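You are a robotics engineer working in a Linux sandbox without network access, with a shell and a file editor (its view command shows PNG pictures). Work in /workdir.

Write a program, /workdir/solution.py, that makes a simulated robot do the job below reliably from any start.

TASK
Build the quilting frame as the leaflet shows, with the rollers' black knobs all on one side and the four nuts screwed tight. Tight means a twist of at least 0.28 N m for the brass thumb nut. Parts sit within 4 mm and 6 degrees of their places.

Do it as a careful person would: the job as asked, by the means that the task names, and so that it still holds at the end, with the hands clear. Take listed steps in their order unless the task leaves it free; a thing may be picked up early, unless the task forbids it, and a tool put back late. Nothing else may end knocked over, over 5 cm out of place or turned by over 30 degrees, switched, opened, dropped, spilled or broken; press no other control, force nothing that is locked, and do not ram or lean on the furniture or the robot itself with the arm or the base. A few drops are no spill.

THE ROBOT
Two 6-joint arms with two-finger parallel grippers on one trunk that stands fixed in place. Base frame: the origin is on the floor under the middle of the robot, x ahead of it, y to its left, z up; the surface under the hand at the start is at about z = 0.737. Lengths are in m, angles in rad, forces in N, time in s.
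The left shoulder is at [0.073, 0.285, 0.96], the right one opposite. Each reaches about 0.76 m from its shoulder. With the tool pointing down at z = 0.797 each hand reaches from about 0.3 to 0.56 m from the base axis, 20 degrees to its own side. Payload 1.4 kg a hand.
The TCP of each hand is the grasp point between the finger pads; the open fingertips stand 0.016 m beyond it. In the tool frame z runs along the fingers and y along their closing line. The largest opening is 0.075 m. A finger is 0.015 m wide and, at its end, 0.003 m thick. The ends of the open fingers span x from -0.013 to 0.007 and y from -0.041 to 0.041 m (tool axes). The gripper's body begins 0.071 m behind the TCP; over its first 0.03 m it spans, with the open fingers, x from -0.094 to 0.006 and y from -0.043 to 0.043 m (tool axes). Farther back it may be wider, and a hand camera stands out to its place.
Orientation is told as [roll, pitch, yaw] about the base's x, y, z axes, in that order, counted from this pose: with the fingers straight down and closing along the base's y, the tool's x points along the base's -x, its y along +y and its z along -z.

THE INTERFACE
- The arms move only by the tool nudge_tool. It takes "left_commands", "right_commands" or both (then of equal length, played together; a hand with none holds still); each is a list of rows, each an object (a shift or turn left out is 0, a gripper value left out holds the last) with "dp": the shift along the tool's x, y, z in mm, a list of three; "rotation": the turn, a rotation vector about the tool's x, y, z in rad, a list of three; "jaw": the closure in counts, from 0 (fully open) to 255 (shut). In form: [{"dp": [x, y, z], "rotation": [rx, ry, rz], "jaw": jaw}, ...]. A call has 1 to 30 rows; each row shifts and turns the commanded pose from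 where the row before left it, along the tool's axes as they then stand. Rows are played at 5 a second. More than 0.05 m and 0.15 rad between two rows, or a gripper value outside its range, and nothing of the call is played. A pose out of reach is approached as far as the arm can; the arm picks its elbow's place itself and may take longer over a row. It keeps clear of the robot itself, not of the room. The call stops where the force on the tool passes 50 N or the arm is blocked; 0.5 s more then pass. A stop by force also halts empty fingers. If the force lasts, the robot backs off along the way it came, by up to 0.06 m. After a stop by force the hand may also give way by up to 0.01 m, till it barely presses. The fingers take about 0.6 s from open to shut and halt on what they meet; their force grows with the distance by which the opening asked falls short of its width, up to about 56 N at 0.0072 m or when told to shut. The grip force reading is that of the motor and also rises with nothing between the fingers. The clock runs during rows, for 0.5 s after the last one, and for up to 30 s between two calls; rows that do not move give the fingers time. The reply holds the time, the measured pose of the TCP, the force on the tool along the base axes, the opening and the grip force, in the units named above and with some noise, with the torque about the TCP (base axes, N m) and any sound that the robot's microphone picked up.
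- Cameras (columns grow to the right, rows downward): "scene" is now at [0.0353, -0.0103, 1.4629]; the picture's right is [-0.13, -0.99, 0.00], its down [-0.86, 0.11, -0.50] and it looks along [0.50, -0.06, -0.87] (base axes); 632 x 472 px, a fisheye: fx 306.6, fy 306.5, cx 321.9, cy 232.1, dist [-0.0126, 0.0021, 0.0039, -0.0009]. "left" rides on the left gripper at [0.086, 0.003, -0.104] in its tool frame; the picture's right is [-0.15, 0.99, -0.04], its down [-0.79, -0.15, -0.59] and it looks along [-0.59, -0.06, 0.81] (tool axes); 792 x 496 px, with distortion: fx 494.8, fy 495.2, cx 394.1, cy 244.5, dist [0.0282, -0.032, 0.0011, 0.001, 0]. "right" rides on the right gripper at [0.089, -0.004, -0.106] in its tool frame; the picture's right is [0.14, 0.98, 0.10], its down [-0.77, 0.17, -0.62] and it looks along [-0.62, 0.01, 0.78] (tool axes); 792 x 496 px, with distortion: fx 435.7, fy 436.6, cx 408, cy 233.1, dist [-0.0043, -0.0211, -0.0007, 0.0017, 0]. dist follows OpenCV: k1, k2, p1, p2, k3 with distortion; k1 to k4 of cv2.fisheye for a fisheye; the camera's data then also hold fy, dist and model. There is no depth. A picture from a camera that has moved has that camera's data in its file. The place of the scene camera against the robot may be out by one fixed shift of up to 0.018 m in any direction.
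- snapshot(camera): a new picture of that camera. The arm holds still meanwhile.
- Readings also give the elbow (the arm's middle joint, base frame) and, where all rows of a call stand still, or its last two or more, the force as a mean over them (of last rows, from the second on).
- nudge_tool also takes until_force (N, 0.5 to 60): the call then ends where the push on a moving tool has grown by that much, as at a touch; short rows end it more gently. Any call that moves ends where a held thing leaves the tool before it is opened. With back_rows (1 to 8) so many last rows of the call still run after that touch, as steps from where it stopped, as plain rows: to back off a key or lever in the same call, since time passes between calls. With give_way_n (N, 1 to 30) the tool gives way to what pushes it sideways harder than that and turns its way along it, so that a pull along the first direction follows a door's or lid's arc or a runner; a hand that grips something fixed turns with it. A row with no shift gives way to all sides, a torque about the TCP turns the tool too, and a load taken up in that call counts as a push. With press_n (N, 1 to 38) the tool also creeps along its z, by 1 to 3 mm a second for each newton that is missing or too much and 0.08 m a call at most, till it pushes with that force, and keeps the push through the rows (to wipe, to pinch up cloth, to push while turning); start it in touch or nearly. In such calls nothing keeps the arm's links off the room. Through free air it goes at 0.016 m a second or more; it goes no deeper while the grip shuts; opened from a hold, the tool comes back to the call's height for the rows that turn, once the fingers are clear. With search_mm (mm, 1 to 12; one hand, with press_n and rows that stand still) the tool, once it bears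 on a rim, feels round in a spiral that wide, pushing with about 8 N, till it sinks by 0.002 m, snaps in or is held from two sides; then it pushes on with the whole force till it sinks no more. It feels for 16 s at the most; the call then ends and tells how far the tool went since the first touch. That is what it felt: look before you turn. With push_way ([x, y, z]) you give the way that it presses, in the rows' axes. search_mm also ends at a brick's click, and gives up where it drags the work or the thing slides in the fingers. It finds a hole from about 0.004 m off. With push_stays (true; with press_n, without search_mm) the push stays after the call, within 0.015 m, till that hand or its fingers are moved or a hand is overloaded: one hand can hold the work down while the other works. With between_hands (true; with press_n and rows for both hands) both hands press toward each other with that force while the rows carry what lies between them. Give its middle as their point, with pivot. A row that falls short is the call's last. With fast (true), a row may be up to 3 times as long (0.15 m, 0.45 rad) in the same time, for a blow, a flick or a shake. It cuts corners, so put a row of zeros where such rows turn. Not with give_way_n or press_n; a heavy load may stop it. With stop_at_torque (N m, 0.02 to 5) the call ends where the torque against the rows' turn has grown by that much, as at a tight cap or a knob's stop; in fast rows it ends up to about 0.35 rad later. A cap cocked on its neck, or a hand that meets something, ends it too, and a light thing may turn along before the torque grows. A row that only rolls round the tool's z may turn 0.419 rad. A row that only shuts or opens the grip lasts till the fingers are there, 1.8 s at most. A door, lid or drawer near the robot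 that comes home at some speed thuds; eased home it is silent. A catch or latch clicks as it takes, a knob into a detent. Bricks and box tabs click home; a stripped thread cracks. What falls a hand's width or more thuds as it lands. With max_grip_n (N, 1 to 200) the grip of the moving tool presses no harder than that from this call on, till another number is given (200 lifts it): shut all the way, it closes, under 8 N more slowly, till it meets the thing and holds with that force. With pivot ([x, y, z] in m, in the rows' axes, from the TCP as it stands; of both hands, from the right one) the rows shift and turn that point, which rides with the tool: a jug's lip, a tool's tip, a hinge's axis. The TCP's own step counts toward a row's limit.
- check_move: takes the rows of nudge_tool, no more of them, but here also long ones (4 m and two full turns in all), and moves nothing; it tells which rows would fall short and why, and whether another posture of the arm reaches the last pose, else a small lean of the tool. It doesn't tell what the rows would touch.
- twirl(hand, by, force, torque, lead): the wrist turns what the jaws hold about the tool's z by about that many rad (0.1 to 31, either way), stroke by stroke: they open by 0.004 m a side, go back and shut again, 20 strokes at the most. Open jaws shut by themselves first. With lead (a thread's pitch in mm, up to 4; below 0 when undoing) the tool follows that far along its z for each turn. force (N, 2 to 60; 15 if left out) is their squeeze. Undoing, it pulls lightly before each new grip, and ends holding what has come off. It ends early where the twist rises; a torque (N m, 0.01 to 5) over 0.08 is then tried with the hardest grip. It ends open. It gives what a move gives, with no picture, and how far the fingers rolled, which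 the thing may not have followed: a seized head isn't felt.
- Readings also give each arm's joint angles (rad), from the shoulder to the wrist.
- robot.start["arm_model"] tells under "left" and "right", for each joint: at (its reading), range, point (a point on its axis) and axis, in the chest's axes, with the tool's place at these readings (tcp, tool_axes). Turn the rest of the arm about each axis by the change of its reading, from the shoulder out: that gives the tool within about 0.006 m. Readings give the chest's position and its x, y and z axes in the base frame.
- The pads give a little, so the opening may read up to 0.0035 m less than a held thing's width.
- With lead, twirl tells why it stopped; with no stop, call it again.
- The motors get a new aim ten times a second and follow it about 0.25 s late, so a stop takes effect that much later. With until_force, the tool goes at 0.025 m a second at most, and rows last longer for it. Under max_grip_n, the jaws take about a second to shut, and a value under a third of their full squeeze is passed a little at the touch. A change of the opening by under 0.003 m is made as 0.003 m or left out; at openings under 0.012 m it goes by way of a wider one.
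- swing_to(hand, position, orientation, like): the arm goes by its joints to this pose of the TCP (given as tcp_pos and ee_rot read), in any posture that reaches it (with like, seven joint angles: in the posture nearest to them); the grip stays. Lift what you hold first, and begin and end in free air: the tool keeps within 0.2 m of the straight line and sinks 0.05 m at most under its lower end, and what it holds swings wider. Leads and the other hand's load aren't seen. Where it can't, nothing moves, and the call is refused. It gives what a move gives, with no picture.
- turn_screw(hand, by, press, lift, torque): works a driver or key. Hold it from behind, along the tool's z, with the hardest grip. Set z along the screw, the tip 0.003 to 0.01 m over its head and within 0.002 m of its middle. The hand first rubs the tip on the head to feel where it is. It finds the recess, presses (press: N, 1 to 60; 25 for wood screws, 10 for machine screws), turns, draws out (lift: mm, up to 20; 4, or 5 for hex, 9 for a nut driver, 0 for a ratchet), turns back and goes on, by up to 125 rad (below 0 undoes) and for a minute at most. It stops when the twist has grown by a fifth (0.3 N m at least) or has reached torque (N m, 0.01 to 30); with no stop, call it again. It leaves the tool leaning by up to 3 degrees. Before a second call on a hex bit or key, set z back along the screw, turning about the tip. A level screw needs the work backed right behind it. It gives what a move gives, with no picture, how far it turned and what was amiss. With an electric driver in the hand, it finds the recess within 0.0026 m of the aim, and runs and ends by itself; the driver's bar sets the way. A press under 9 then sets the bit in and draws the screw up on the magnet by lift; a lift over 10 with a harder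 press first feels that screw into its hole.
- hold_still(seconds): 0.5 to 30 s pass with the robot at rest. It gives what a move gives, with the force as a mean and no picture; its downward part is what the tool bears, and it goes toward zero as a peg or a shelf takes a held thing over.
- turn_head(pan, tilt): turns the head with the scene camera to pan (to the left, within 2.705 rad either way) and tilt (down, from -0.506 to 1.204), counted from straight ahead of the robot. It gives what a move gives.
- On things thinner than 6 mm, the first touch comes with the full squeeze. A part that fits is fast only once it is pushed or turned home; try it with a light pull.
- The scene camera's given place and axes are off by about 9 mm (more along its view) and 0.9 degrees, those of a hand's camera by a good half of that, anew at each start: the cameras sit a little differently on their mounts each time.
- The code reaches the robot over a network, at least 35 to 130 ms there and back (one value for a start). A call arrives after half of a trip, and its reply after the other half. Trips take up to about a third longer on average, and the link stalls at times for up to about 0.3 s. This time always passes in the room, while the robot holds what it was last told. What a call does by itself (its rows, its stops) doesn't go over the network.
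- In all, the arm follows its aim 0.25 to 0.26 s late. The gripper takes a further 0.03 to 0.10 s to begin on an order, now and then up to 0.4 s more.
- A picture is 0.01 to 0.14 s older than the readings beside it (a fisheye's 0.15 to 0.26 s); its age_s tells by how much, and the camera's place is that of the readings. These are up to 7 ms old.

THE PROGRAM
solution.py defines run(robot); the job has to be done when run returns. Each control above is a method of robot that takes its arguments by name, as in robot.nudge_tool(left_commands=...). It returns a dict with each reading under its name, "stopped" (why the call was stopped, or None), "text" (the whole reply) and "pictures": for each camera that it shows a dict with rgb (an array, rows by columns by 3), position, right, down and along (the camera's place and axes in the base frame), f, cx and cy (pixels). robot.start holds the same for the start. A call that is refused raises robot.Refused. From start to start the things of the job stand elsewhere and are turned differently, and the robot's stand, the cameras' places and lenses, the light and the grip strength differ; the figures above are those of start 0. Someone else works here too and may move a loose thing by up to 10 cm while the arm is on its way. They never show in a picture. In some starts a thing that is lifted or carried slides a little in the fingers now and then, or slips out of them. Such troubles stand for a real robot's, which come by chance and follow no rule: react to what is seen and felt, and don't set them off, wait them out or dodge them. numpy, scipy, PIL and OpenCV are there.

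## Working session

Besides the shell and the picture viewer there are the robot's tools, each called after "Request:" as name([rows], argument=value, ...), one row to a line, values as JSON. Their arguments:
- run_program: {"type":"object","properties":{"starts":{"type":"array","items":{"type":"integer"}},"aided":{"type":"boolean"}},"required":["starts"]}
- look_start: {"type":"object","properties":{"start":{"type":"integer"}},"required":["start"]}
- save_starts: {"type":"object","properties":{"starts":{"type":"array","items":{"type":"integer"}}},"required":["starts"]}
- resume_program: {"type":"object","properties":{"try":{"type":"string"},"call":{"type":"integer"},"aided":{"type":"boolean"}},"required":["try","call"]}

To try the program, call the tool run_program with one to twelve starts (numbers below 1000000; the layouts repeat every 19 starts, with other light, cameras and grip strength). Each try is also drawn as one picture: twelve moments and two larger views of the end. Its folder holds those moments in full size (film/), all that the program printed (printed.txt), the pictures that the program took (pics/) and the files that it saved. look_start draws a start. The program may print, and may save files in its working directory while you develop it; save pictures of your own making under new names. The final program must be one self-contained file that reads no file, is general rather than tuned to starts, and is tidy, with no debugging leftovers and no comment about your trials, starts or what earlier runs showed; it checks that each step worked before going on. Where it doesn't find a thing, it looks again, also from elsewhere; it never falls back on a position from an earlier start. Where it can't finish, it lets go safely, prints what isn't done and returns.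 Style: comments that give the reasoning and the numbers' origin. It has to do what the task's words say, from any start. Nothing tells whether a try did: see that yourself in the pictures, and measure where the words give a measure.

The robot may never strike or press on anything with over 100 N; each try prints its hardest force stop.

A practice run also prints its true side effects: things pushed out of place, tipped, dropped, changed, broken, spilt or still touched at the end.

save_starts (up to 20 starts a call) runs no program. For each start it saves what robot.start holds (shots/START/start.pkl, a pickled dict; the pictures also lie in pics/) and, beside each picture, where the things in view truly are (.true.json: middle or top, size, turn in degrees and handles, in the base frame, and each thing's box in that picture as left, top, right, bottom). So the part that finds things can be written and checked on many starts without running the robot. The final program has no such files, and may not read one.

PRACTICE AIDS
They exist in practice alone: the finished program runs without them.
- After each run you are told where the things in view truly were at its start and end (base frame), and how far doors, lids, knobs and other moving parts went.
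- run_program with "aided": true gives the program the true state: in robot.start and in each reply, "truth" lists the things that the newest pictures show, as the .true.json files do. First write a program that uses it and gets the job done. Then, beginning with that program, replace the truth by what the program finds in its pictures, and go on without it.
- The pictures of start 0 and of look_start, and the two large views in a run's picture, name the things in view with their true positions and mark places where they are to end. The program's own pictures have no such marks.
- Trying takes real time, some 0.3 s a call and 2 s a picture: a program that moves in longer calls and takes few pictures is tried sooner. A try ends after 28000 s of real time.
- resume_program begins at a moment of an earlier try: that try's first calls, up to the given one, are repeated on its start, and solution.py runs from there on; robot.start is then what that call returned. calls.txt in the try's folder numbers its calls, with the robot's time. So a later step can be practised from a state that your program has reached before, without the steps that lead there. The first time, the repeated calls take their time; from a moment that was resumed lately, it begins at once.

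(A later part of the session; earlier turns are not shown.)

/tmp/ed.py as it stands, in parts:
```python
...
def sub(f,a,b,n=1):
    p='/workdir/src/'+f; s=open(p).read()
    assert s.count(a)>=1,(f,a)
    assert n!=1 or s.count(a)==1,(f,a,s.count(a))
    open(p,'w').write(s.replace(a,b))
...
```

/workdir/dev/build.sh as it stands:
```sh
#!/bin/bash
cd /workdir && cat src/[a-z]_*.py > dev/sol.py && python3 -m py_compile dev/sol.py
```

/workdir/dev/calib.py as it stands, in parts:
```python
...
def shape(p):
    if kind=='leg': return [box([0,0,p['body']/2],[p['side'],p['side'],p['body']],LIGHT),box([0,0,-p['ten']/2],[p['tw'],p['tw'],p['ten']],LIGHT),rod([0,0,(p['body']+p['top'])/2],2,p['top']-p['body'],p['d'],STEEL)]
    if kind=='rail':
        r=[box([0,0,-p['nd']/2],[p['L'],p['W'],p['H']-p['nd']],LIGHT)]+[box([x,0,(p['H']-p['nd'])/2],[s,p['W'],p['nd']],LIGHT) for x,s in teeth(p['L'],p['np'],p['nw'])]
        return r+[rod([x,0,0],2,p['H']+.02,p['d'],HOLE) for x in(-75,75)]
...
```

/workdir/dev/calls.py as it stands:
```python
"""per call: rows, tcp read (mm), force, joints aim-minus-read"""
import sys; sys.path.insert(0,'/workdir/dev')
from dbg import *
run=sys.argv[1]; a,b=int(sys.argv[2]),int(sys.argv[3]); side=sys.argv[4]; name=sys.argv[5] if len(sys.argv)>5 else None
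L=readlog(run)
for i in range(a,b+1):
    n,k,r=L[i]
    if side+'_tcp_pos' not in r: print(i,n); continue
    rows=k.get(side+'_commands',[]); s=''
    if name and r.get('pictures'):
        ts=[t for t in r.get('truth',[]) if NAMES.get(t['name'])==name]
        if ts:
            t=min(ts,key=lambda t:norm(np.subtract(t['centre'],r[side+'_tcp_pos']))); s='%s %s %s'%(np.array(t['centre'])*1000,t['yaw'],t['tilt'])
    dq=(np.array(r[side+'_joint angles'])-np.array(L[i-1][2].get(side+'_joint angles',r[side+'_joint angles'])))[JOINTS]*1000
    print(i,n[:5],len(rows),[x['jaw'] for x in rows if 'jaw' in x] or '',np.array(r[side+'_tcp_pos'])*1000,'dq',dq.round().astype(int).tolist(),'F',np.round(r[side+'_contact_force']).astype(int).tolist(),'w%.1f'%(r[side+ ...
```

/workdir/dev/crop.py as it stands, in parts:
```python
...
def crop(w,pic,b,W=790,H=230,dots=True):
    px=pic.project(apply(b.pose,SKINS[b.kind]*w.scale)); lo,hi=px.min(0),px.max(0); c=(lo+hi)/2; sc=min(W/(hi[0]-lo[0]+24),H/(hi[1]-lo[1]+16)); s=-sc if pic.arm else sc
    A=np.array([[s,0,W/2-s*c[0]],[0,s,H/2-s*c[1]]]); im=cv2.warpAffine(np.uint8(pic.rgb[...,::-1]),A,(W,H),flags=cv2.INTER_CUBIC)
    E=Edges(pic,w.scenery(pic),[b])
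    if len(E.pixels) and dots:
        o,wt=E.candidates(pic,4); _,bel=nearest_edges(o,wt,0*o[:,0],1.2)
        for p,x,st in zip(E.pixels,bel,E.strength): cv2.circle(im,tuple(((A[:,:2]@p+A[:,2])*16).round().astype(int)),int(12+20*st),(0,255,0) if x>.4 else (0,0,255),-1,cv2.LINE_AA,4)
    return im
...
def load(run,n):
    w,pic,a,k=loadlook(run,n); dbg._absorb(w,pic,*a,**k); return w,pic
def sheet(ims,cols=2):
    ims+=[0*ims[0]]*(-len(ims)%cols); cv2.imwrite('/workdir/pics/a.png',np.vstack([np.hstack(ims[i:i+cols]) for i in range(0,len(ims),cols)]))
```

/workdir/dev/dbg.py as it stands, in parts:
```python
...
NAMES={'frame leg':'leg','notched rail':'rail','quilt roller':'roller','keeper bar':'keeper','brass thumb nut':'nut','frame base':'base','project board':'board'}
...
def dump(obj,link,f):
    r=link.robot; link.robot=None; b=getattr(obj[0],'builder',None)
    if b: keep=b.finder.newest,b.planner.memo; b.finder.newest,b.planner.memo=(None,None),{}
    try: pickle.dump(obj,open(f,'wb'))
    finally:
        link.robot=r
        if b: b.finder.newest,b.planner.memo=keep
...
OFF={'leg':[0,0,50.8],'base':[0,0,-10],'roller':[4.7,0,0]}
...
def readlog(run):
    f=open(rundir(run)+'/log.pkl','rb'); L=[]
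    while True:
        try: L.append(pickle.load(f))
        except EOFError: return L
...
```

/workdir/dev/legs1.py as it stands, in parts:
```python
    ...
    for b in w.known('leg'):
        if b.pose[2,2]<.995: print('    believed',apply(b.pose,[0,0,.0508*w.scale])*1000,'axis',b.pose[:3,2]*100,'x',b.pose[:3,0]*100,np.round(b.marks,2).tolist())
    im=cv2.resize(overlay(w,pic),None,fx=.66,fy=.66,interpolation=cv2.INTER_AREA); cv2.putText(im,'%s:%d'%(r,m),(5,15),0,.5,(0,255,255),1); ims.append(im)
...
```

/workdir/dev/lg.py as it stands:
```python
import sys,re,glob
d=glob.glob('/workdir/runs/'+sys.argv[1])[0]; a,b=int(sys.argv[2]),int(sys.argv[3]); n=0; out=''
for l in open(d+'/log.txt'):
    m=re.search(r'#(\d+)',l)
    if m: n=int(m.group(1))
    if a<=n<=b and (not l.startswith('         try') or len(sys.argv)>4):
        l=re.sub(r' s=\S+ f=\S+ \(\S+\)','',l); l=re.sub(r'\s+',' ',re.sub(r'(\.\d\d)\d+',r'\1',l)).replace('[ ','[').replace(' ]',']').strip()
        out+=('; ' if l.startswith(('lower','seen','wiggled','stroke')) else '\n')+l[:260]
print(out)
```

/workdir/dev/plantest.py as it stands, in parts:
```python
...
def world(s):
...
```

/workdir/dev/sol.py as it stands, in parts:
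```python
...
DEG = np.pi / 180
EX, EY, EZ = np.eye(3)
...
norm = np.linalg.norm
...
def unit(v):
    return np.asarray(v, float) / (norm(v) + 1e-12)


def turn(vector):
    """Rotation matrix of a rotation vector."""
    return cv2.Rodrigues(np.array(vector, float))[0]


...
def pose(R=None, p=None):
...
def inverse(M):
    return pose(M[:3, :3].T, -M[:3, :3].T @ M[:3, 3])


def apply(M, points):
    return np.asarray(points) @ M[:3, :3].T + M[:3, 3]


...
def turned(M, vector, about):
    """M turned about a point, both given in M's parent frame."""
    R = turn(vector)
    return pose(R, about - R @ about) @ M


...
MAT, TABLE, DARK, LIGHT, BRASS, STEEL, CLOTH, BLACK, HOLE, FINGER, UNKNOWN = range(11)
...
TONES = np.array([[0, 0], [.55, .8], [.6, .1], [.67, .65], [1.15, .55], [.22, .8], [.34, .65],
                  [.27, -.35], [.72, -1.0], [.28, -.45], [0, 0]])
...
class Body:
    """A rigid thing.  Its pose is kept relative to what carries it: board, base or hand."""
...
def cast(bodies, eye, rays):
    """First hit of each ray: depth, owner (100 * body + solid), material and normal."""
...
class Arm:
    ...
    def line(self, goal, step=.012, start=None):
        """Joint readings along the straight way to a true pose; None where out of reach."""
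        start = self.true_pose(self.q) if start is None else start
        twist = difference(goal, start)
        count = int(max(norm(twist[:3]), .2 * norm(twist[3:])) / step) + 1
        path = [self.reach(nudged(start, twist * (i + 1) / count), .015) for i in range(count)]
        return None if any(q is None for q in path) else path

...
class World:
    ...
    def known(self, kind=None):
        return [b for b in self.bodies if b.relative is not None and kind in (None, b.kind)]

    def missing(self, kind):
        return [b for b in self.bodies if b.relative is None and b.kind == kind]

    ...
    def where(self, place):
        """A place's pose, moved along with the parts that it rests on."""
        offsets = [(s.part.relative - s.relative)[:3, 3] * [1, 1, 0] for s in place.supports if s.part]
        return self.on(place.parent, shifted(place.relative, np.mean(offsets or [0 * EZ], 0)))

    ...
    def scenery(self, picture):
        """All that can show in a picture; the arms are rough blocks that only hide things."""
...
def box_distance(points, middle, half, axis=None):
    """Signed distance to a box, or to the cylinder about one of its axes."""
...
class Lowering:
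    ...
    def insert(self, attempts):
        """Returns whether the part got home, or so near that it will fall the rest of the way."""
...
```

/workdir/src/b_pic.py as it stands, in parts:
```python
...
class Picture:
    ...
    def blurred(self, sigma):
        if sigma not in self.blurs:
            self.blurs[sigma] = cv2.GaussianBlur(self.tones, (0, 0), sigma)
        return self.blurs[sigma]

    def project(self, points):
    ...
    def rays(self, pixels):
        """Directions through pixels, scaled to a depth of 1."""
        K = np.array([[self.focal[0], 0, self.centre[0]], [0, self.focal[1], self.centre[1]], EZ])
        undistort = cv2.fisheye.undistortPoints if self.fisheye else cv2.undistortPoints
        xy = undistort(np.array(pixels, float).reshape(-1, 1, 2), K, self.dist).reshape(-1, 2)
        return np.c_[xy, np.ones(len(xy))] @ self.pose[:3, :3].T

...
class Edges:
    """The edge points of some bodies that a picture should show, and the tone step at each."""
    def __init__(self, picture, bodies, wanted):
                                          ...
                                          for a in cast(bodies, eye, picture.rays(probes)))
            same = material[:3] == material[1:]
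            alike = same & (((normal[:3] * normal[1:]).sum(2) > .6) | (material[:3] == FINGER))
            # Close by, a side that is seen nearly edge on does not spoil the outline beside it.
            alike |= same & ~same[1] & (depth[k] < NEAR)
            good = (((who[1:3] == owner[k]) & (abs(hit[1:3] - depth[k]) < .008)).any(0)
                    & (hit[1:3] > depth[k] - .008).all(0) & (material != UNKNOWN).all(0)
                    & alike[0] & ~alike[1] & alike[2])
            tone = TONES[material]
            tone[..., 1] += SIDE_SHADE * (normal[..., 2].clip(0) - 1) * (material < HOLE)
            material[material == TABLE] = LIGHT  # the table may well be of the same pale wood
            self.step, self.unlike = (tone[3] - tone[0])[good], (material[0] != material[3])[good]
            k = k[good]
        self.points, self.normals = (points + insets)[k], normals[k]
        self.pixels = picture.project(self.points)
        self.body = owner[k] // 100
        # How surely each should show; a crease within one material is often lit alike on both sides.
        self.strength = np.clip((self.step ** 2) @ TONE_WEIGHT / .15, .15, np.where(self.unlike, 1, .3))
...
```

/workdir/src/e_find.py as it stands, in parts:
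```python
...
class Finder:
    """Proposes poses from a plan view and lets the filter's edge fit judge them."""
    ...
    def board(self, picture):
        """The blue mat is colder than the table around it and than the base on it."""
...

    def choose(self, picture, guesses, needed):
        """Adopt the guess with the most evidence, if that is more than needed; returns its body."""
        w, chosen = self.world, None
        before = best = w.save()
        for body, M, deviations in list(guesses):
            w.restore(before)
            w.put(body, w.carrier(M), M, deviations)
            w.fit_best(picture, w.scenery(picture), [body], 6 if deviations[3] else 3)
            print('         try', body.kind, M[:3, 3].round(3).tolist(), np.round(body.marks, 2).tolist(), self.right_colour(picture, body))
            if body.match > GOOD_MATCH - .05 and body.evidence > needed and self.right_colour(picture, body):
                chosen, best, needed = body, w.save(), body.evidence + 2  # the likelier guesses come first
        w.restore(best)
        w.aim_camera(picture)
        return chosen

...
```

View /workdir/pics/a.png

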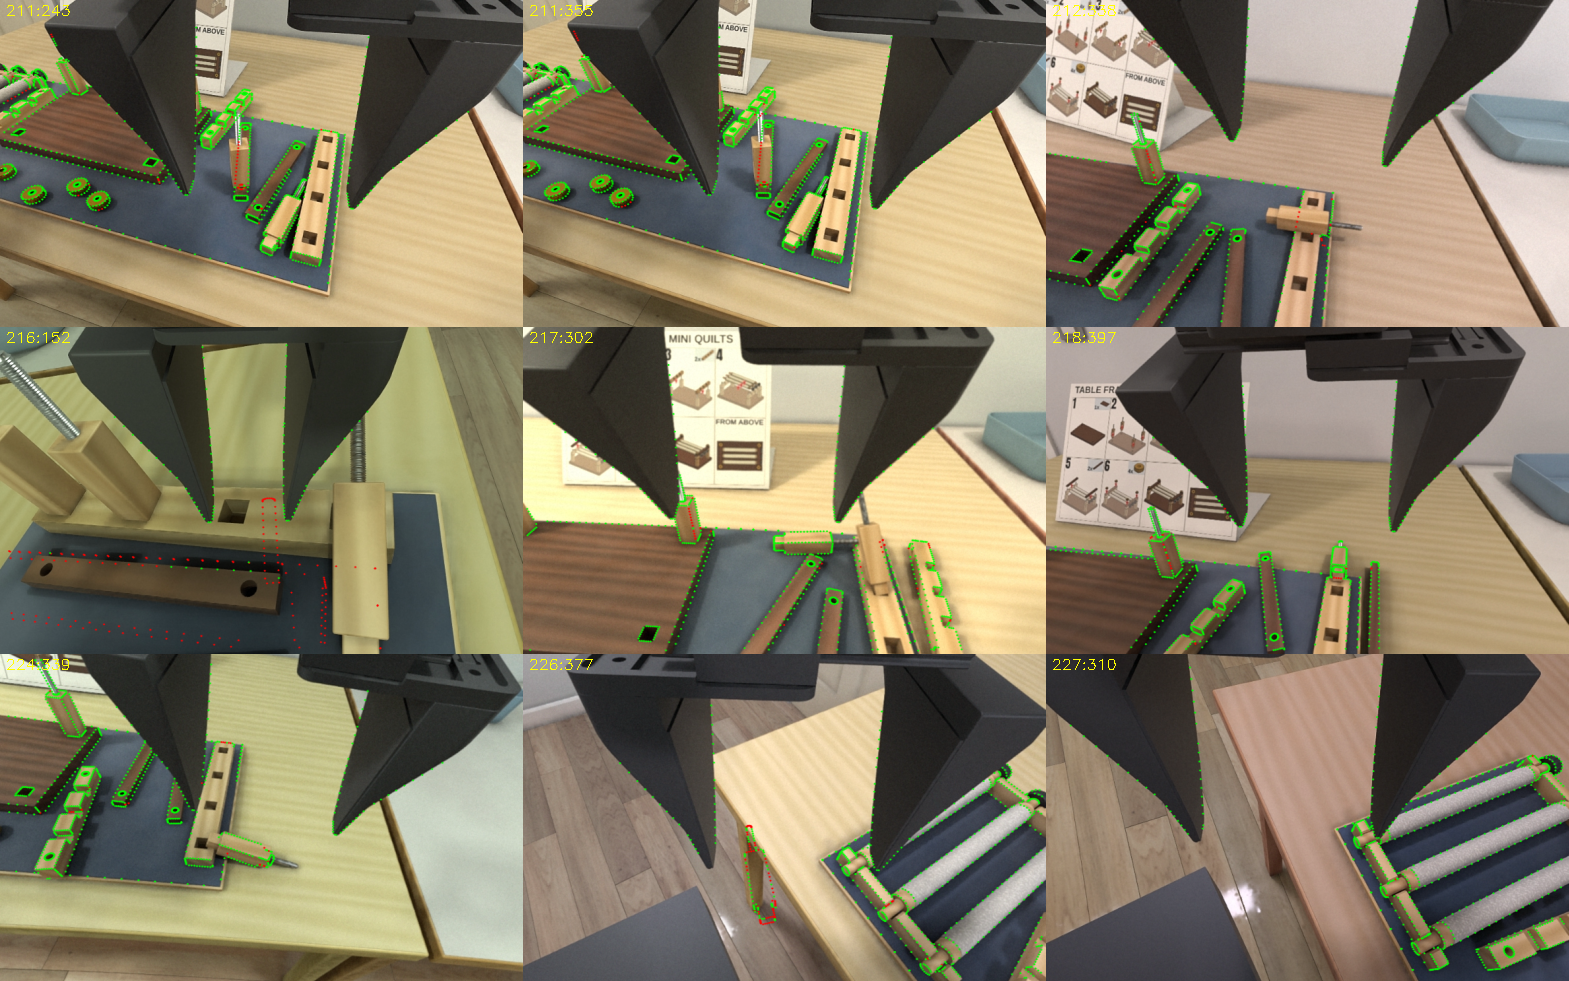

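```bash
cd /workdir && python dev/lg.py 034_start216 85 131; python - <<'E'
import sys; sys.path.insert(0,'/workdir/dev')
from dbg import *
L=readlog('034_start216'); last=None
for i,(n,k,r) in enumerate(L[:135]):
    T=[t for t in r.get('truth') or [] if t['name'] in('project board',)]
    if T and n=='snapshot' and T[0]['centre']!=last: print(i,r.get('t'),T[0]['centre'],T[0]['yaw']); last=T[0]['centre']
E
python dev/calls.py 034_start216 98 112 right
```

```text
look #87 left cam 2.5mm 0.25deg
sits [-0. 0. 0.8 -0.5 13.4 -8.1] 0.77
! ok leg
TAKE leg 1 right True 30.00 0.02
look #96 right cam 1.3mm 0.18deg
look #98 right cam 0.9mm 0.13deg
look #104 right cam 0.5mm 0.09deg leg5:0.75/58 ERR[0.3 1.3 0.5] tilt 1/0.4
! dropped leg #108 from 27 opening 6.1
Trying again, as TEST drop.
look #112 scene cam 0.2mm 0.02deg boa0:0.11/194 bas1:0.75/234[-15.6 -62. 0.][-0. 0. -3.] leg2:0.08/65 leg3:0.60/33 leg4:0.23/35 rai6:0.26/179 rai7:0.21/113 rol8:0.57/83 rol9:0.39/82 rol10:0.00/55 kee11:0.09/30 kee12:0.11/32 nut13:0.27/22 nut14:0.00/22 nut15:0.
look #113 scene cam 0.0mm 0.00deg boa0:0.10/222 leg2:0.08/65 leg3:0.60/32 leg4:0.21/35 rai6:0.27/88 rai7:0.22/113 rol8:0.56/83 rol9:0.40/82 rol10:0.00/55 kee11:0.07/30 kee12:0.10/32 nut13:0.39/22 nut14:0.00/22 nut15:0.00/21 nut16:0.00/22
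look #116 right cam 0.3mm 0.05deg boa0:0.00/118 leg2:0.00/26 leg4:0.01/63 rai6:0.17/106 rai7:0.15/55 kee11:0.08/120 kee12:0.02/111 nut13:0.09/50 nut14:0.00/48 nut15:0.00/43 nut16:0.00/46
look #121 left cam 0.5mm 0.03deg boa0:0.12/163 rai6:0.19/104 rai7:0.09/146 rol8:0.51/52 rol9:0.44/67 rol10:0.00/64 kee11:0.17/60 kee12:0.01/21 nut13:0.06/49 nut14:0.00/49 nut15:0.00/48 nut16:0.00/51
look #125 right cam 0.2mm 0.02deg boa0:0.00/102 leg4:0.03/72 rai6:0.08/88 kee11:0.15/58 kee12:0.01/47
TAKE leg 1 right True 22.50 0.02
look #130 right cam 0.1mm 0.01deg boa0:0.00/44 leg4:0.03/64 rai6:0.11/55 kee11:0.04/43 kee12:0.01/50
Trying again, as a leg is no longer where it was.
8 None [0.461, 0.098, 0.747] -92.0
116 None [0.445, 0.041, 0.747] -95.0
98 snapshot
99 nudge 3  [ 548.3 -272.6  822.8] dq [0, 0, 0, 0, 0, 0] F [0, -1, 5] w44.1  
100 nudge 2  [ 548.1 -271.7  817.8] dq [-2, 10, 2, -7, -7, 2] F [0, -1, 3] w44.1  
101 nudge 1 [255] [ 548.4 -271.1  817.3] dq [0, 0, 4, -7, -4, 0] F [-2, -1, 3] w22.0  
102 nudge 1 [255] [ 548.4 -271.1  817.3] dq [0, 0, 0, 0, 0, 0] F [-1, -1, 4] w21.7  
103 nudge 6  [ 548.9 -271.4  838.6] dq [0, -33, -39, 73, 2, 0] F [0, 0, -5] w21.7  
104 snapshot
105 nudge 2  [ 549.6 -272.2  850.1] dq [0, 0, 0, 0, 0, 0] F [-1, -1, -5] w21.7  
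106 nudge 1 [161] [ 549.2 -271.8  849.9] dq [2, 0, 0, 1, 0, 0] F [-1, 0, -5] w27.7  
107 nudge 3  [ 549.2 -271.8  849.9] dq [0, 0, 0, 0, 0, 0] F [-1, 1, -5] w27.7  
108 nudge 1 [255] [ 549.2 -272.1  849.9] dq [0, 0, 0, 0, 0, 0] F [-1, 0, 0] w6.1  
109 nudge 1 [187] [ 549.2 -271.7  849.9] dq [0, 0, 0, 0, 0, 0] F [-1, 0, -6] w20.1  
110 nudge 25  [ 263.  -499.6  994.6] dq [-848, -429, -17, 943, -40, -72] F [3, -1, -2] w20.1  
111 swing 0  [ 263.5 -500.   994.1] dq [0, 2, 0, -4, 0, 0] F [0, 0, 0] w20.1  
112 snapshot
```

```bash
cd /workdir && for r in 209 211 212 213 217 218 221 223 224 226 227; do echo "== $r"; grep -E "^(TAKE|Trying|!|  look)" runs/034_start$r/log.txt | awk '/^  look/{n=$2; next} {print n, $0}' | grep -v -E "TEST drop" | awk '/nut/{c=1} c' | sed -E 's/([0-9]+)\.[0-9]+ 0\.0([0-9]{2})[0-9]*/\1 w\2/g; s/Trying again, as/!!/; s/opening.*//; s/TAKE nut//; s/! dropped nut #[0-9]*/D/; s/! ok nut/ok/' | uniq -c -f1 | tr -s ' ' | sed 's/^ 1 //' | tr '\n' ';' | cut -c1-1500; echo; done
```

```text
== 209
#390 11 left True 15 w25;#409 D from 166 ;#422 11 left True 15 w25;#428 !! a nut has moved.;#432 11 left True 15 w25;#456 ok;#456 12 right True 15 w25;#470 D from 90 ;#483 12 right True 15 w25;#512 ok;#512 13 left True 45 w25;#526 D from 141 ;#538 13 left True 15 w25;#544 !! a nut has moved.;#548 13 left False 32 w25;#574 13 right False 7 w25;#601 13 left True 15 w25;#629 ok;#629 14 right False 15 w25;#635 !! a nut is no longer where it was.;#643 14 right False 15 w25;#649 !! a nut is no longer where it was.;#657 14 right False 21 w25;#672 D from 129 ;#685 14 right True 15 w25;#691 !! a nut has moved.;#695 14 left False 30 w25;#723 !! a nut is not where it was put.;#729 14 right True 7 w25;#761 ok;

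== 211
#358 11 left True 30 w25;#370 D from 123 ;#386 11 left True 30 w25;#418 ok;#430 12 right True 37 w25;#445 D from 60 ;#463 12 right True 37 w25;#503 ok;

== 212
#341 11 left True 30 w25;#353 D from 139 ;#366 11 left True 30 w25;#442 !! a nut does not go in.;#465 ok;#465 12 right True 30 w25;#481 D from 144 ;#494 12 left False 37 w25;#503 !! the left arm stopped: stopped in row 6 (left hand): the held thing left the tool; the commanded pose is now the measured one.;#520 12 left False 37 w25;#550 !! a nut is not where it was put.;#556 12 right True 30 w25;#562 !! a nut has moved.;#566 12 right True 30 w25;#607 ok;#607 13 left True 15 w25;#625 D from 92 ;#637 13 left True 15 w25;#669 ok;

== 213
#387 11 left True 37 w25;#401 D from 139 ;#413 11 left True 37 w25;#439 ok;#439 12 right True 45 w25;#454 D from 140 ;#467 12 left False 52 w25;#495 12 right True 45 w25;#524 ok;#524 13 left True 15 w25;#539 D from 76 ;#559 13 left True 30 w25;#587 ok;#587 14 right False 14 w25;#600 D from 63 ;#612 14 right True 15 w25;#617 !! a nut has moved.;#620 14 left False 37 w25;#646 14 left True 15 w25;#733 ok;

== 217
#305 11 left True 37 w26;#317 D from 130 ;#330 11 left True 37 w26;#363 ok;#363 12 right True 37 w26;#379 D from 114 ;#391 12 right True 30 w26;#424 ok;

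== 218
#408 11 left True 30 w25;#420 D from 64 ;#433 11 left True 30 w25;#460 ok;#460 12 right True 45 w25;#474 D from 72 ;#487 12 left True 45 w25;#517 ok;#517 13 left True 15 w25;#532 D from 144 ;#544 13 left True 37 w25;#549 !! a nut has moved.;#552 13 left True 15 w25;#579 ok;

== 221
#463 11 left True 37 w25;#480 D from 124 ;#492 11 left False 30 w25;#519 11 left True 37 w25;#556 ok;#556 12 right True 45 w25;#570 D from 160 ;#583 12 right True 45 w25;#621 ok;#621 13 left True 45 w25;#652 ok;#652 14 right True 22 w25;#658 !! a nut is no longer where it was.;#666 14 right True 22 w25;#672 !! a nut is no longer where it was.;#679 14 right True 22 w25;#687 !! a nut is no longer where it was.;#694 14 right True 22 w25;#700 !! a nut is no longer where it was.;#720 14 right True 22 w25;#728 !! a nut is no longer where it was.;#735 14 right True 22 w25;#750 D from 103 ;#763 14 right True 22 w25;#792 ok;

== 223
#333 11 left True 37 w25;#350 D from 145 ;#362 11 left True 45 w25;#367 !! a nut is no longer where it was.;#376 11 left True 45 w25;#381 !! a nut is no longer where it was.;#390 11 left True 45 w25;#395 !! a nut is no longer where it was.;#404 11 left True 45 w25;#409 !! a nut is no longer where it was.;#418 11 left True 45 w25;#423 !! a nut is no longer where it was.;#432 11 left True 45 w25;#437 !! a nut is no longer where it was.;#446 11 left True 45 w25;#451 ! FAILED nut #451 a nut is no longer where it was;#456 12 right True 37 w25;#468 D from 117 ;#480 12 right True 37 w25;#485 !! a nut is no longer where it was.;#491 12 right True 37 w25;#522 ok;#522 13 left True 15 w25;#546 D from 129 ; 6 #669 !! a nut does not go in.;#1283 ok;#1283 14 right True 15 w25;#1298 D from 92 ;#1311 14 right True 52 w25;#1317 !! a nut is no longer where it was.;#1324 14 right True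 52 w25;#1330 !! a nut has moved.;#1335 14 right False 52 w25;#1360 14 right True 22 w25;#1367 !! a nut is no longer where it was.;#1374 14 right True 15 w25;#1380 !! a nut is no longer where it was.;#1387 14 right True 22 w25;#1393 !! a nut is no longer where it was.;#1400 14 right True 22 w25;#1406 !! a nut is no longer where it was.;#1413 14 right True 22 w25;#1419 ! FAILED nut #1419 a nut is no longer where it was;

== 224
#342 11 left True 37 w25;#354 D from 143 ;#370 11 left True 30 w25;#404 ok;#414 12 right True 45 w25;#429 D from 145 ;#452 12 right True 45 w25;#483 ok;#491 13 left False 14 w25;#506 D from 114 ;#522 13 left True 15 w25;#550 ok;

== 226
#380 11 left True 30 w26;#393 D from 89 ;#406 11 left True 30 w26;#411 !! a nut has moved.;#414 11 left True 30 w26;#440 ok;#440 12 right True 37 w26;#455 D from 143 ;#468 12 right True 37 w26;#499 ok;

== 227
#365 11 left True 15 w25;#377 D from 68 ;#390 11 left True 7 w25;#417 ok;#417 12 right True 15 w25;#432 D from 113 ;#445 12 right True 15 w25;#472 ok;#472 13 left True 15 w25;#486 D from 103 ;#499 13 left True 15 w25;#526 ok;
```

```bash
cd /workdir && cat > dev/nuts1.py <<'E'
import sys; sys.path.insert(0,'/workdir/dev')
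from crop import *
ims=[]
for a in sys.argv[1:]:
    r,n=a.split(':'); run='034_start'+r if len(r)<5 else r; n=int(n)
    w,pic=load(run,n); b=min(w.known('nut'),key=lambda b:norm(b.pose[:3,3]-pic.arm.pose[:3,3]))
    T=[t for t in readlog(run)[n][2].get('truth',[]) if 'nut' in t['name']]; t=min(T,key=lambda t:norm(t['centre']-b.pose[:3,3])) if T else None
    print(a,t and (t['centre'],t['tilt']),'believed',b.pose[:3,3]*1000,'tilt %.0f'%(np.arccos(b.pose[2,2])/DEG),np.round(b.marks,2).tolist())
    im=np.hstack([crop(w,pic,b,196,200,d) for d in (0,1)]); cv2.putText(im,a,(5,15),0,.5,(0,255,255),1); ims.append(im)
sheet(ims,4)
E
python dev/nuts1.py 209:635 209:649 221:658 221:672 221:700 223:362 223:367 223:485 223:1317 223:1367 223:1380 209:723 212:550 223:580 223:669 212:442
```

```text
209:635 ([0.272, -0.066, 0.759], 90) believed [267.4 -67.8 760.7] tilt 90 [0.36, 45.8, -10.74]
209:649 ([0.272, -0.066, 0.759], 90) believed [267.8 -67.4 760.6] tilt 90 [0.35, 44.8, -12.01]
221:658 ([0.395, 0.034, 0.765], 90) believed [407.4  40.5 762.7] tilt 90 [0.49, 51.8, -6.81]
221:672 ([0.395, 0.034, 0.765], 90) believed [407.5  40.7 762.3] tilt 91 [0.49, 51.8, -6.77]
221:700 ([0.395, 0.034, 0.765], 90) believed [407.3  40.8 762.4] tilt 90 [0.49, 51.8, -7.1]
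223:362 ([0.375, 0.069, 0.765], 0) believed [385.2  68.7 762. ] tilt 0 [0.85, 49.8, 9.53]
223:367 ([0.456, 0.128, 0.784], 180) believed [465.5 127.5 780.1] tilt 0 [0.45, 52.1, -12.05]
223:485 ([0.372, -0.128, 0.765], 0) believed [404.8 -63.8 761.9] tilt 0 [0.0, 54.1, -40.07]
223:1317 ([0.459, 0.128, 0.784], 180) believed [465.9 128.1 780. ] tilt 0 [0.19, 49.1, -24.56]
223:1367 ([0.391, 0.054, 0.772], 90) believed [400.4  53.8 767.6] tilt 90 [0.47, 53.83, -7.36]
223:1380 ([0.391, 0.054, 0.772], 90) believed [399.9  54.4 767.3] tilt 91 [0.49, 52.65, -6.16]
209:723 ([0.34, 0.125, 0.879], 0) believed [336.3 122.7 880.1] tilt 0 [0.88, 53.1, 11.63]
212:550 ([0.372, 0.02, 0.765], 180) believed [417.   38.6 790. ] tilt 90 [0.0, 39.0, -27.24]Traceback (most recent call last):
  File "/workdir/dev/nuts1.py", line 6, in <module>
    w,pic=load(run,n); b=min(w.known('nut'),key=lambda b:norm(b.pose[:3,3]-pic.arm.pose[:3,3]))
          ~~~~^^^^^^^
  File "/workdir/dev/crop.py", line 23, in load
    w,pic,a,k=loadlook(run,n); dbg._absorb(w,pic,*a,**k); return w,pic
              ~~~~~~~~^^^^^^^
  File "/workdir/dev/dbg.py", line 62, in loadlook
    w,pic,a,k=pickle.load(open(rundir(run)+'/dbg/%04d.pkl'%n,'rb'))
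                          ~~~~^^^^^^^^^^^^^^^^^^^^^^^^^^^^^^^^^^^^
FileNotFoundError: [Errno 2] No such file or directory: '/workdir/runs/034_start223/dbg/0580.pkl'
```

```bash
cd /workdir && python dev/lg.py 034_start223 546 600 | cut -c1-150 | head -24; python dev/nuts1.py 209:635 209:649 221:658 221:700 223:367 223:1317 223:1367 223:1380 223:669 212:442 223:1283 213:733 >/dev/null
```

```text
look #546 left cam 0.4mm 0.10deg nut15:0.86/52 ERR[-0.2 0.4 0.1] tilt 1/0.0
dip 2.5
! dropped nut #551 from 129 opening 24.3
Trying again, as TEST drop.
look #553 scene cam 0.1mm 0.03deg boa0:0.54/141 rol9:0.49/39
look #555 left cam 0.4mm 0.18deg leg3:0.24/67 nut15:0.87/52 ERR[0.1 -0.2 1.] tilt 0/0.3
look #557 left cam 0.3mm 0.10deg leg3:0.20/60 nut15:0.87/52 ERR[0.3 -0.6 0.6] tilt 0/0.4
look #563 left cam 0.7mm 0.16deg leg3:0.29/71 nut15:0.87/51 ERR[0.4 0.3 0.3] tilt 1/1.1
look #569 left cam 0.5mm 0.12deg leg3:0.28/71 nut15:0.88/48 ERR[-0.2 -0.1 0.3] tilt 0/0.8
dip 14.2; wiggled 14.1
look #577 left cam 0.8mm 0.08deg leg3:0.16/63 nut15:0.89/51 ERR[0.8 0.1 -0.] tilt 0/0.3; seen 14.5
look #579 left cam 0.6mm 0.06deg leg3:0.17/63 nut15:0.87/51 ERR[0.6 0.3 -0.2] tilt 0/0.3
look #585 left cam 0.4mm 0.13deg leg3:0.33/65 nut15:0.88/50 ERR[0.5 0.8 -0.4] tilt 2/1.1
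look #591 left cam 0.2mm 0.12deg leg3:0.34/64 nut15:0.86/51 ERR[0.2 0.9 -0.6] tilt 2/1.2
dip 14.0; wiggled 13.4
look #599 left cam 2.2mm 0.24deg leg3:0.29/61 nut15:0.89/50 ERR[1. 0. 0.1] tilt 1/0.3; seen 14.4
```

View /workdir/pics/a.png

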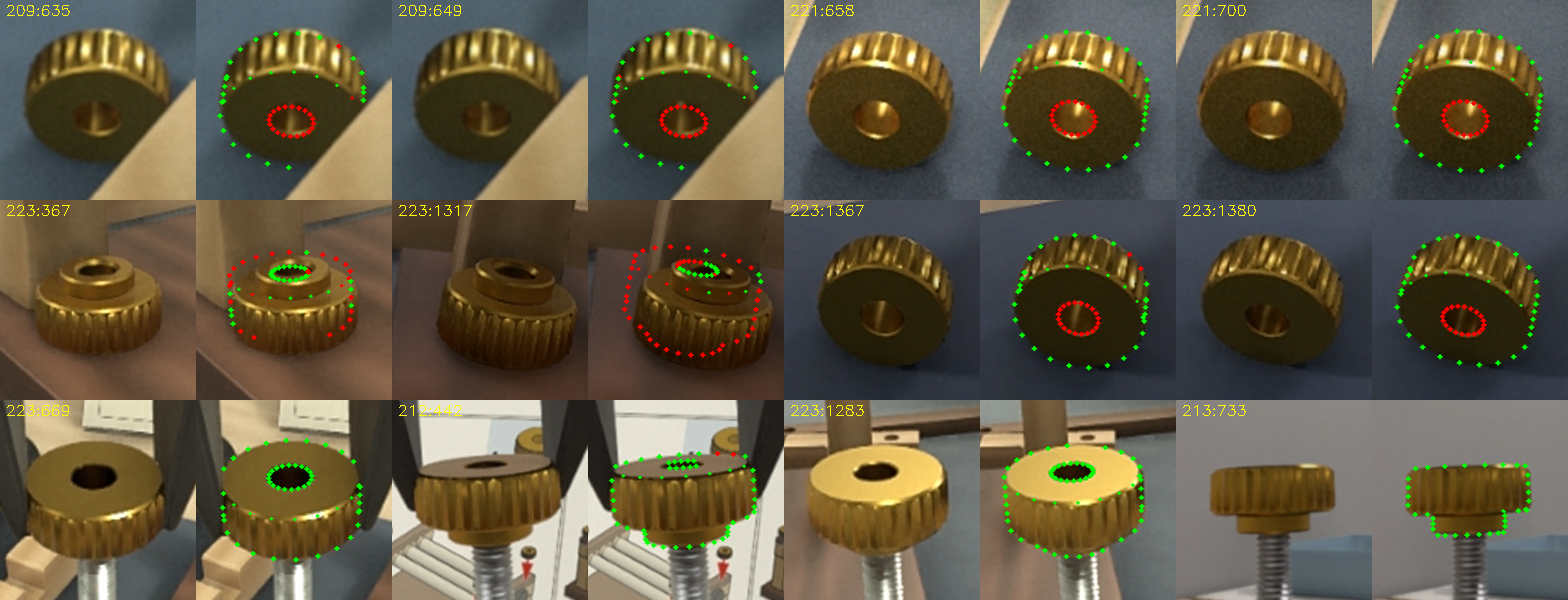

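```bash
cd /workdir && python dev/lg.py 034_start212 376 466 | sed -E 's/cam [0-9.]+mm [0-9.]+deg//; s/look //' | cut -c1-130 | head -48; python dev/lg.py 034_start213 660 734 | grep -E "dip|seen" | sed -E 's/cam [0-9.]+mm [0-9.]+deg//; s/look //' | cut -c1-130
```

```text
#381 left  nut16:0.82/55 ERR[-1.4 -0.5 -0.3] tilt 0/0.3
#383 left  nut16:0.81/55 ERR[-0.1 1. 1.3] tilt 0/0.1
#385 left  nut16:0.81/54 ERR[-0.1 0.8 0.1] tilt 0/0.2
#390 left  nut16:0.82/56 ERR[-2.2 0.1 -0.] tilt 0/0.4
#396 left  nut16:0.83/56 ERR[-4.1 0.2 -0.8] tilt 2/1.2
dip 1.0
#402 left  nut16:0.81/56 ERR[-3.8 0.2 -0.6] tilt 2/0.9; seen 2.6
#404 left  nut16:0.81/56 ERR[-5.7 -0.6 0.3] tilt 2/1.0
#410 left  leg5:0.64/36 nut16:0.82/56 ERR[-5. -0.3 -0.5] tilt 2/1.5
#416 left  leg5:0.61/38 nut16:0.77/56 ERR[-7.7 -1.5 1.2] tilt 3/0.9
dip 5.7; wiggled 2.7
#421 left  nut16:0.79/56 ERR[-6.2 -1.8 0.1] tilt 4/1.8; seen 3.9
#423 left  nut16:0.78/56 ERR[-10.9 -2.3 1.6] tilt 4/1.7
#429 left  nut16:0.72/57[-0. -0. 0.1][-0. 1.2 0.] ERR[-11.5 -1.8 2.] tilt 6/1.9
#434 left  nut16:0.71/58[-0.1 0. 0.][-0. 1.3 0.] ERR[-12. -1.4 1.5] tilt 6/1.4
dip 7.6; wiggled 6.5
#442 left  nut16:0.81/48[1.4 -0. -1.8][0.2 7.2 -0.2] ERR[-5. -1.3 -0.2] tilt 7/7.0; seen 5.6
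Trying again, as a nut does not go in.
#444 scene  boa0:0.60/151 leg3:0.62/37 leg4:0.47/7
#446 left  leg5:0.63/14 nut16:0.78/49 ERR[-2.9 -2.5 1.7] tilt 3/3.1
#448 left  nut16:0.78/49 ERR[-2.3 -2.1 0.9] tilt 3/2.4
#453 left  nut16:0.82/49 ERR[-1.7 -0.4 0.1] tilt 1/0.3
#456 left  leg5:0.64/27 nut16:0.83/49 ERR[-1.3 -0.1 -0.1] tilt 1/0.2
dip 4.0; wiggled 2.3
#461 left  nut16:0.83/49 ERR[-1.1 -0. 0.2] tilt 0/0.4; seen 1.4
#465 left 
sits [-0.1 -0.1 0.4 -0.4 1.1 -0.] 0.81
! ok nut
TAKE nut 12 right True 30.00 0.02
dip 4.9; wiggled 6.2
#674 left  leg5:0.65/41 nut14:0.76/42 ERR[1.4 -2.4 0.7] tilt 1/0.4; seen 5.3
dip 4.5; wiggled 2.4
#689 left  nut14:0.82/29 ERR[2.7 -1.9 0.9] tilt 2/0.1; seen 2.2
dip 4.0; wiggled 2.4
#696 left  nut14:0.81/28 ERR[3.2 -1.2 0.8] tilt 2/0.2; seen 2.2
dip 7.0; wiggled 2.7
#713 left  nut14:0.76/35 ERR[2.2 -2.5 0.8] tilt 2/0.2; seen 2.2
dip 4.4; wiggled 2.4
#729 left  nut14:0.74/31 ERR[2.4 -2.3 -0.] tilt 1/0.1; seen 1.3
```

```bash
cd /workdir && python - <<'E'
import glob,re
out=[]
for f in sorted(glob.glob('runs/0[23]*/log.txt')):
    if f.split('/')[1][:3] in('034',) or f.split('/')[1][:3]<'028': continue
    cur=None
    for l in open(f):
        if l.startswith(('TAKE','SCREW')):
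            if cur: out.append((f.split('/')[1],cur))
            cur=[] if l.startswith('TAKE nut') and 'True' in l else None
        elif cur is not None and l.startswith('      ') and l.split()[0] in('dip','wiggled','lower','seen'):
            cur.append(l.split()[0][0]+l.split()[-1])
import numpy as np
first=[float([x for x in c if x[0]=='s'][-1][1:]) for r,c in out if any(x[0]=='s' for x in c)]
print(len(out),np.percentile(first,[0,5,25,50,75,95,100]))
for r,c in out:
    if sum(x[0]=='s' for x in c)>1: print(r,*c)
print(sum(any(x[0]=='w' for x in c) for r,c in out))
E
```

```text
78 [-3.4   -2.6   -1.1   -0.4    0.375  1.215  1.9  ]
029_start139 l3.8 s3.9 w-3.0 l-3.3 s-2.6
029_start139 l11.4 s10.9 w-1.5 l-3.5 s-3.4
029_start139 l2.4 s1.7 w-1.4 l-2.8 s-2.6
029_start139 l1.4 s2.0 w-0.7 l-2.5 s-2.6
029_start146 l1.1 s1.3 w0.2 l0.8 s1.7
029_start148 l2.3 s2.2 w-1.4 l-2.1 s-0.8
029_start73 l2.4 s2.4 w2.3 l1.6 s2.3 w2.8 l2.5 s1.9
16
```

```bash
cd /workdir && cat dev/find6.py && cat > dev/tumbles.py <<'E'
"""list (run, n, kind): first hand pictures after a part went missing, with its truth if known"""
import sys; sys.path.insert(0,'/workdir/dev')
from crop import *
import re
cases=[]
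for d in sorted(glob.glob('/workdir/runs/'+sys.argv[1]+'/log.txt')):
    run=d.split('/')[-2]; L=None; want=0; kind=None
    for l in open(d):
        if l.startswith('TAKE'): kind=l.split()[1]; want=0
        if l.startswith('SCREW'): kind=None
        if kind in KIT and l.startswith('Trying') and ('TEST' in l or 'held thing' in l or 'no longer' in l): want=1+('no longer' not in l)
        m=re.match(r'  look #(\d+) (left|right)',l)
        if m and want:
            n=int(m.group(1)); want-=1
            try: w,pic=load(run,n)
            except Exception as e: continue
            if not w.missing(kind): want=0; continue
            L=L or readlog(run); T=[t for t in L[n][2].get('truth') or [] if t['name'] in NAMES]; truth=None
            if T:
                cs=lambda b:apply(b.pose,np.array(OFF.get(b.kind,[0,0,0]))*w.mm)
                ds=[(t,min([cs(b)-t['centre'] for b in w.known(NAMES[t['name']])]+[np.ones(3)],key=norm)) for t in T if NAMES[t['name']] not in('board',)]
                near=[x for t,x in ds if norm(x)<.03]
                if not near: continue
                off=np.median(near,0)
                truth=[(t['centre']+off,t['tilt']) for t,x in ds if NAMES[t['name']]==kind and norm(x-off)>.012]
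                if not truth: continue
            cases.append((run,n,kind,truth)); print(run[-3:],n,kind,truth and [((c*1000).round().tolist(),t) for c,t in truth],end='; ')
pickle.dump(cases,open(sys.argv[2],'wb'))
E
python dev/tumbles.py '034*' /tmp/t34.pkl | tr ';' '\n' | grep leg | tr '\n' ';' | sed 's/\.0//g'; python dev/tumbles.py '0[23][0-39]_*' /tmp/told.pkl
```

```text
"""seated rollers in the last survey picture of each run"""
import sys; sys.path.insert(0,'/workdir/dev')
from crop import *
import re,io,contextlib
for d in sorted(glob.glob('/workdir/runs/'+sys.argv[1])):
    run=os.path.basename(d)
    if not os.path.exists(d+'/log.txt'): continue
    ns=[int(m) for m in re.findall(r'look #(\d+) left',open(d+'/log.txt').read())]
    if len(ns)<2 or ns[1]>40: continue
    w,pic,a,k=loadlook(run,ns[1])
    for b in w.known('roller'): w.forget(b)
    dbg._absorb(w,pic,*a,**k)
    F=Finder(w,holder_places(w.board)+frame_places(w.base)); o=io.StringIO()
    with contextlib.redirect_stdout(o): F.seated(pic,'roller')
    print(run,[round(F.share_in_view(pic,'roller',w.where(s)),2) for s in F.seats[4:7]],[(round(yaw_of(b.pose)/DEG),round(b.evidence)) for b in w.known('roller')], [l.split('] [')[1].replace(' ','') for l in o.getvalue().split('\n') if 'try' in l] if len(w.known('roller'))<3 else '')
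209 54 leg [([512, -391, 762], 110)]; 209 126 leg [([346, -247, 761], 100), ([512, -391, 761], 110)]; 209 193 leg [([314, -188, 759], 90), ([512, -391, 762], 110)]; 209 306 leg [([477, -383, 778], 90)]; 209 308 leg [([477, -383, 778], 90)]; 211 49 leg [([401, -273, 755], 90)]; 211 162 leg [([494, -314, 810], 0)]; 211 235 leg [([425, -200, 816], 0)]; 211 237 leg [([425, -200, 816], 0)]; 211 297 leg [([425, -201, 819], 0)]; 211 313 leg [([425, -201, 819], 0)]; 212 56 leg [([397, -409, 755], 90)]; 212 185 leg [([500, -328, 786], 90)]; 212 246 leg [([508, -450, 759], 90), ([500, -328, 787], 90)]; 213 184 leg [([459, -351, 762], 90)]; 213 249 leg [([543, -354, 772], 83)]; 213 251 leg [([543, -354, 772], 83)]; 216 51 leg [([331, -256, 772], 63)]; 216 116 leg [([292, -302, 774], 64), ([428, -327, 807], 0), ([492, -333, 807], 0)]; 216 121 leg [([295, -303, 774], 64), ([431, -328, 807], 0), ([495, -334, 807], 0)]; 216 137 leg [([292, -302, 774], 64), ([428, -327, 807], 0), ([492, -333, 807], 0)]; 216 159 leg [([292, -302, 774], 64), ([428, -327, 807], 0), ([492, -333, 807], 0)]; 217 54 leg [([567, -411, 820], 42)]; 217 57 leg [([568, -412, 820], 42)]; 217 149 leg [([560, -394, 824], 33), ([610, -340, 770], 83)]; 217 153 leg [([561, -395, 824], 33)]; 218 67 leg [([364, -142, 766], 90)]; 218 92 leg [([384, -101, 763], 90)]; 218 212 leg [([433, -274, 833], 0)]; 218 217 leg [([433, -274, 834], 0)]; 218 297 leg [([440, -199, 767], 101)]; 218 358 leg [([667, -278, 765], 106)]; 218 378 leg [([667, -278, 765], 106)]; 221 49 leg [([578, -304, 821], 0)]; 221 54 leg [([579, -304, 822], 0)]; 221 175 leg [([513, -306, 817], 0)]; 221 177 leg [([513, -306, 818], 0)]; 221 258 leg [([468, -370, 764], 110)]; 221 262 leg [([468, -370, 764], 110)]; 221 339 leg [([468, -370, 765], 110)]; 221 417 leg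 [([478, -385, 760], 105)]; 223 48 leg [([581, -349, 826], 0)]; 223 169 leg [([517, -347, 823], 0)]; 223 244 leg [([484, -284, 773], 83)]; 224 53 leg [([397, -329, 756], 106)]; 224 187 leg [([398, -330, 755], 106), ([477, -162, 754], 90)]; 224 264 leg [([398, -330, 756], 106), ([473, -156, 755], 90)]; 226 48 leg [([596, -356, 817], 42)]; 226 52 leg [([596, -357, 817], 42)]; 226 180 leg [([623, -346, 784], 90), ([728, -331, 757], 98)]; 226 184 leg [([623, -346, 784], 90), ([728, -331, 757], 98)]; 227 60 leg [([250, -376, 758], 106)]; 227 131 leg [([250, -377, 758], 106), ([464, -332, 813], 0)]; 227 136 leg [([250, -377, 758], 106), ([464, -332, 813], 0)]; 227 207 leg [([462, -332, 776], 90)]; 227 212 leg [([462, -332, 776], 90)];141 893 nut [([384.0, -85.0, 766.0], 90)]; 142 337 roller [([536.0, 479.0, 777.0], 44)]; 142 341 roller [([536.0, 479.0, 777.0], 44)]; 142 890 nut [([399.0, 26.0, 761.0], 0)]; 142 911 nut [([398.0, 26.0, 761.0], 0)]; 142 934 nut [([358.0, 109.0, 761.0], 0)]; 142 1346 nut [([343.0, 107.0, 750.0], 0)]; t73 600 nut [([337.0, -104.0, 758.0], 0)]; 118 235 leg None; 118 241 leg None; 196 640 nut None; 198 367 roller None; 199 496 keeper None; 201 318 roller None; 201 420 keeper None; 203 256 rail None; 206 441 nut None; 
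```

```bash
cd /workdir && cat > /tmp/e2.py <<'E'
import sys; sys.path.insert(0,'/workdir/dev')
from ed import *
sub('b_pic.py','''            tone = TONES[material]
''','''            # Light shines through the bore of a nut that stands on its rim.
            material[(material == HOLE) & (normal[..., 2] < .5) & (material == BRASS).any(0)] = BRASS
            tone = TONES[material]
''')
sub('e_find.py','''    def choose(self, picture, guesses, needed):''','''    def stray_edges(self, picture):
        """For each of eight directions, how clearly an edge that nothing known explains crosses it
        within a few pixels."""
        down, right = np.gradient(picture.blurred(1.0) * [1.5, 1], axis=(0, 1))
        squared = ((right + 1j * down) ** 2).sum(2)  # its angle is twice the slope's
        pixels = np.mgrid[:picture.size[0]:2, :picture.size[1]:2].T
        _, owner, _, normal = cast(self.world.scenery(picture), picture.pose[:3, 3], picture.rays(pixels.reshape(-1, 2)))
        faces = cv2.resize(np.float32(owner + normal @ [.1, .2, .4]).reshape(pixels.shape[:2]), picture.size, interpolation=0)
        known = cv2.morphologyEx(faces, cv2.MORPH_GRADIENT, np.ones((7, 7))) > .05
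        clear = np.clip(np.sqrt(abs(squared)) / .02 - .4, 0, 1) * np.where(known, .3, 1)
        return [cv2.dilate(np.float32(clear * np.clip(2.5 * np.cos(np.angle(squared) - k * np.pi / 4) - 1.3, 0, 1)),
                           np.ones((4, 4))) for k in range(8)]

    def scan(self, picture, leg):
        """A leg that has fallen may lie, lean or stand anyhow, pale on pale.  So slide its outline
        in every attitude over the picture, tile by tile; returns the poses that fit best."""
        w, eye, half, found = self.world, picture.pose[:3, 3], 66, []
        maps = np.pad(self.stray_edges(picture), [(0, 0), (half, half), (half, half)])
        windows = np.lib.stride_tricks.sliding_window_view(maps, (2 * half,) * 2, (1, 2))[..., ::3, ::3]
        model, middle = Body('leg'), leg.bounds[0] * w.scale
        model.scale = w.scale
        for tile in np.mgrid[half:picture.size[0]:2 * half, half:picture.size[1]:2 * half].reshape(2, -1).T:
            ray = picture.rays([tile])[0]
            point = eye + ray * (w.board.pose[2, 3] + .025 - eye[2]) / min(ray[2], -.1)
            if norm(point - eye) > .52 or box_distance(apply(inverse(w.board.pose), [point]), *w.board.bounds)[0] > .15:
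                continue
            for tilt, yaw in itertools.product(np.arange(0, 117, 13) * DEG, np.arange(0, 360, 9) * DEG):
                model.pose = pose(turn(yaw * EZ) @ turn(tilt * EY), point) @ pose(p=-middle)
                edges = Edges(picture, [model], [model])
                directions = np.round(np.arctan2(*edges.normals.T[::-1]) * 8 / np.pi).astype(int) % 8
                columns, rows = edges.pixels.round().astype(int).T
                score = (windows[directions, rows, columns] - .3).sum(0) / np.sqrt(len(rows) + 20)
                shift = 3 * np.array(np.unravel_index(score.argmax(), score.shape)[::-1]) - half
                swing = np.cross(unit(ray), unit(picture.rays([tile + shift])[0]))
                found.append((-score.max(), turned(model.pose, swing, eye)))
        poses = []
        for value, M in sorted(found, key=by_cost)[:400]:
            ends = picture.project(apply(M, [0 * EZ, 2 * middle]))
            if all(abs(ends - other).max() > 10 for other, _, _ in poses):
                poses.append((ends, M, -value))
        return poses

    def choose(self, picture, guesses, needed):''')
E
python /tmp/e2.py && bash dev/build.sh && cat > dev/scan1.py <<'E'
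import sys; sys.path.insert(0,'/workdir/dev')
from crop import *
cases=[c for c in pickle.load(open('/tmp/t34.pkl','rb')) if c[2]=='leg' and '%s:%d'%(c[0][-3:],c[1]) in sys.argv[1:]]
ims=[]
for run,n,kind,truth in cases:
    w,pic=load(run,n); F=Finder(w,[]); t=time.time(); P=F.scan(pic,w.missing('leg')[0]); s=''
    im=np.uint8(pic.rgb[...,::-1]).copy(); e=np.uint8(np.max(F.stray_edges(pic),0)*255)
    for c,tilt in truth:
        px=pic.project(c); r=[i for i,p in enumerate(P) if norm(p[0].mean(0)-px)<12]
        s+=' ranks %s'%r[:3]
    for i,(ends,M,v) in enumerate(P[:4]):
        a,b=ends.round().astype(int); col=[(0,0,255),(0,255,0),(255,0,0),(255,255,0)][i]; cv2.line(im,tuple(a),tuple(b),col,1,cv2.LINE_AA); cv2.circle(im,tuple(a),3,col,-1)
    print(run[-3:],n,'%.0fs'%(time.time()-t),s,np.round([p[2] for p in P[:6]],1))
    c=np.clip(pic.project(truth[0][0]).round().astype(int),[130,110],pic.size-[130,110]); sl=np.s_[c[1]-110:c[1]+110,c[0]-130:c[0]+130]
    ims.append(np.hstack([im[sl][::-1,::-1],cv2.cvtColor(e[sl][::-1,::-1],cv2.COLOR_GRAY2BGR)]))
sheet(ims,3)
E
python dev/scan1.py 209:306 211:235 212:185 217:54 218:212 218:358 224:53 226:48 227:207
```

```text
209 306 7s  ranks [2, 15, 16] [4.2 4.1 3.9 3.9 3.9 3.9]
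211 235 8s  ranks [112] [5.2 5.1 5.1 5.1 5.  4.9]
212 185 7s  ranks [107, 113, 147] [5.2 5.2 5.  5.  5.  5. ]
217 54 5s  ranks [] [5.2 5.1 5.  5.  4.9 4.8]
218 212 8s  ranks [152] [5.7 5.5 5.5 5.4 5.4 5.4]
218 358 4s  ranks [183] [4.9 4.6 4.6 4.5 4.5 4.5]
224 53 7s  ranks [50, 104, 136] [6.3 6.2 6.2 6.2 6.1 6.1]
226 48 5s  ranks [] [5.2 5.  4.9 4.9 4.8 4.8]
227 207 10s  ranks [] [4.8 4.7 4.7 4.7 4.7 4.6]
```

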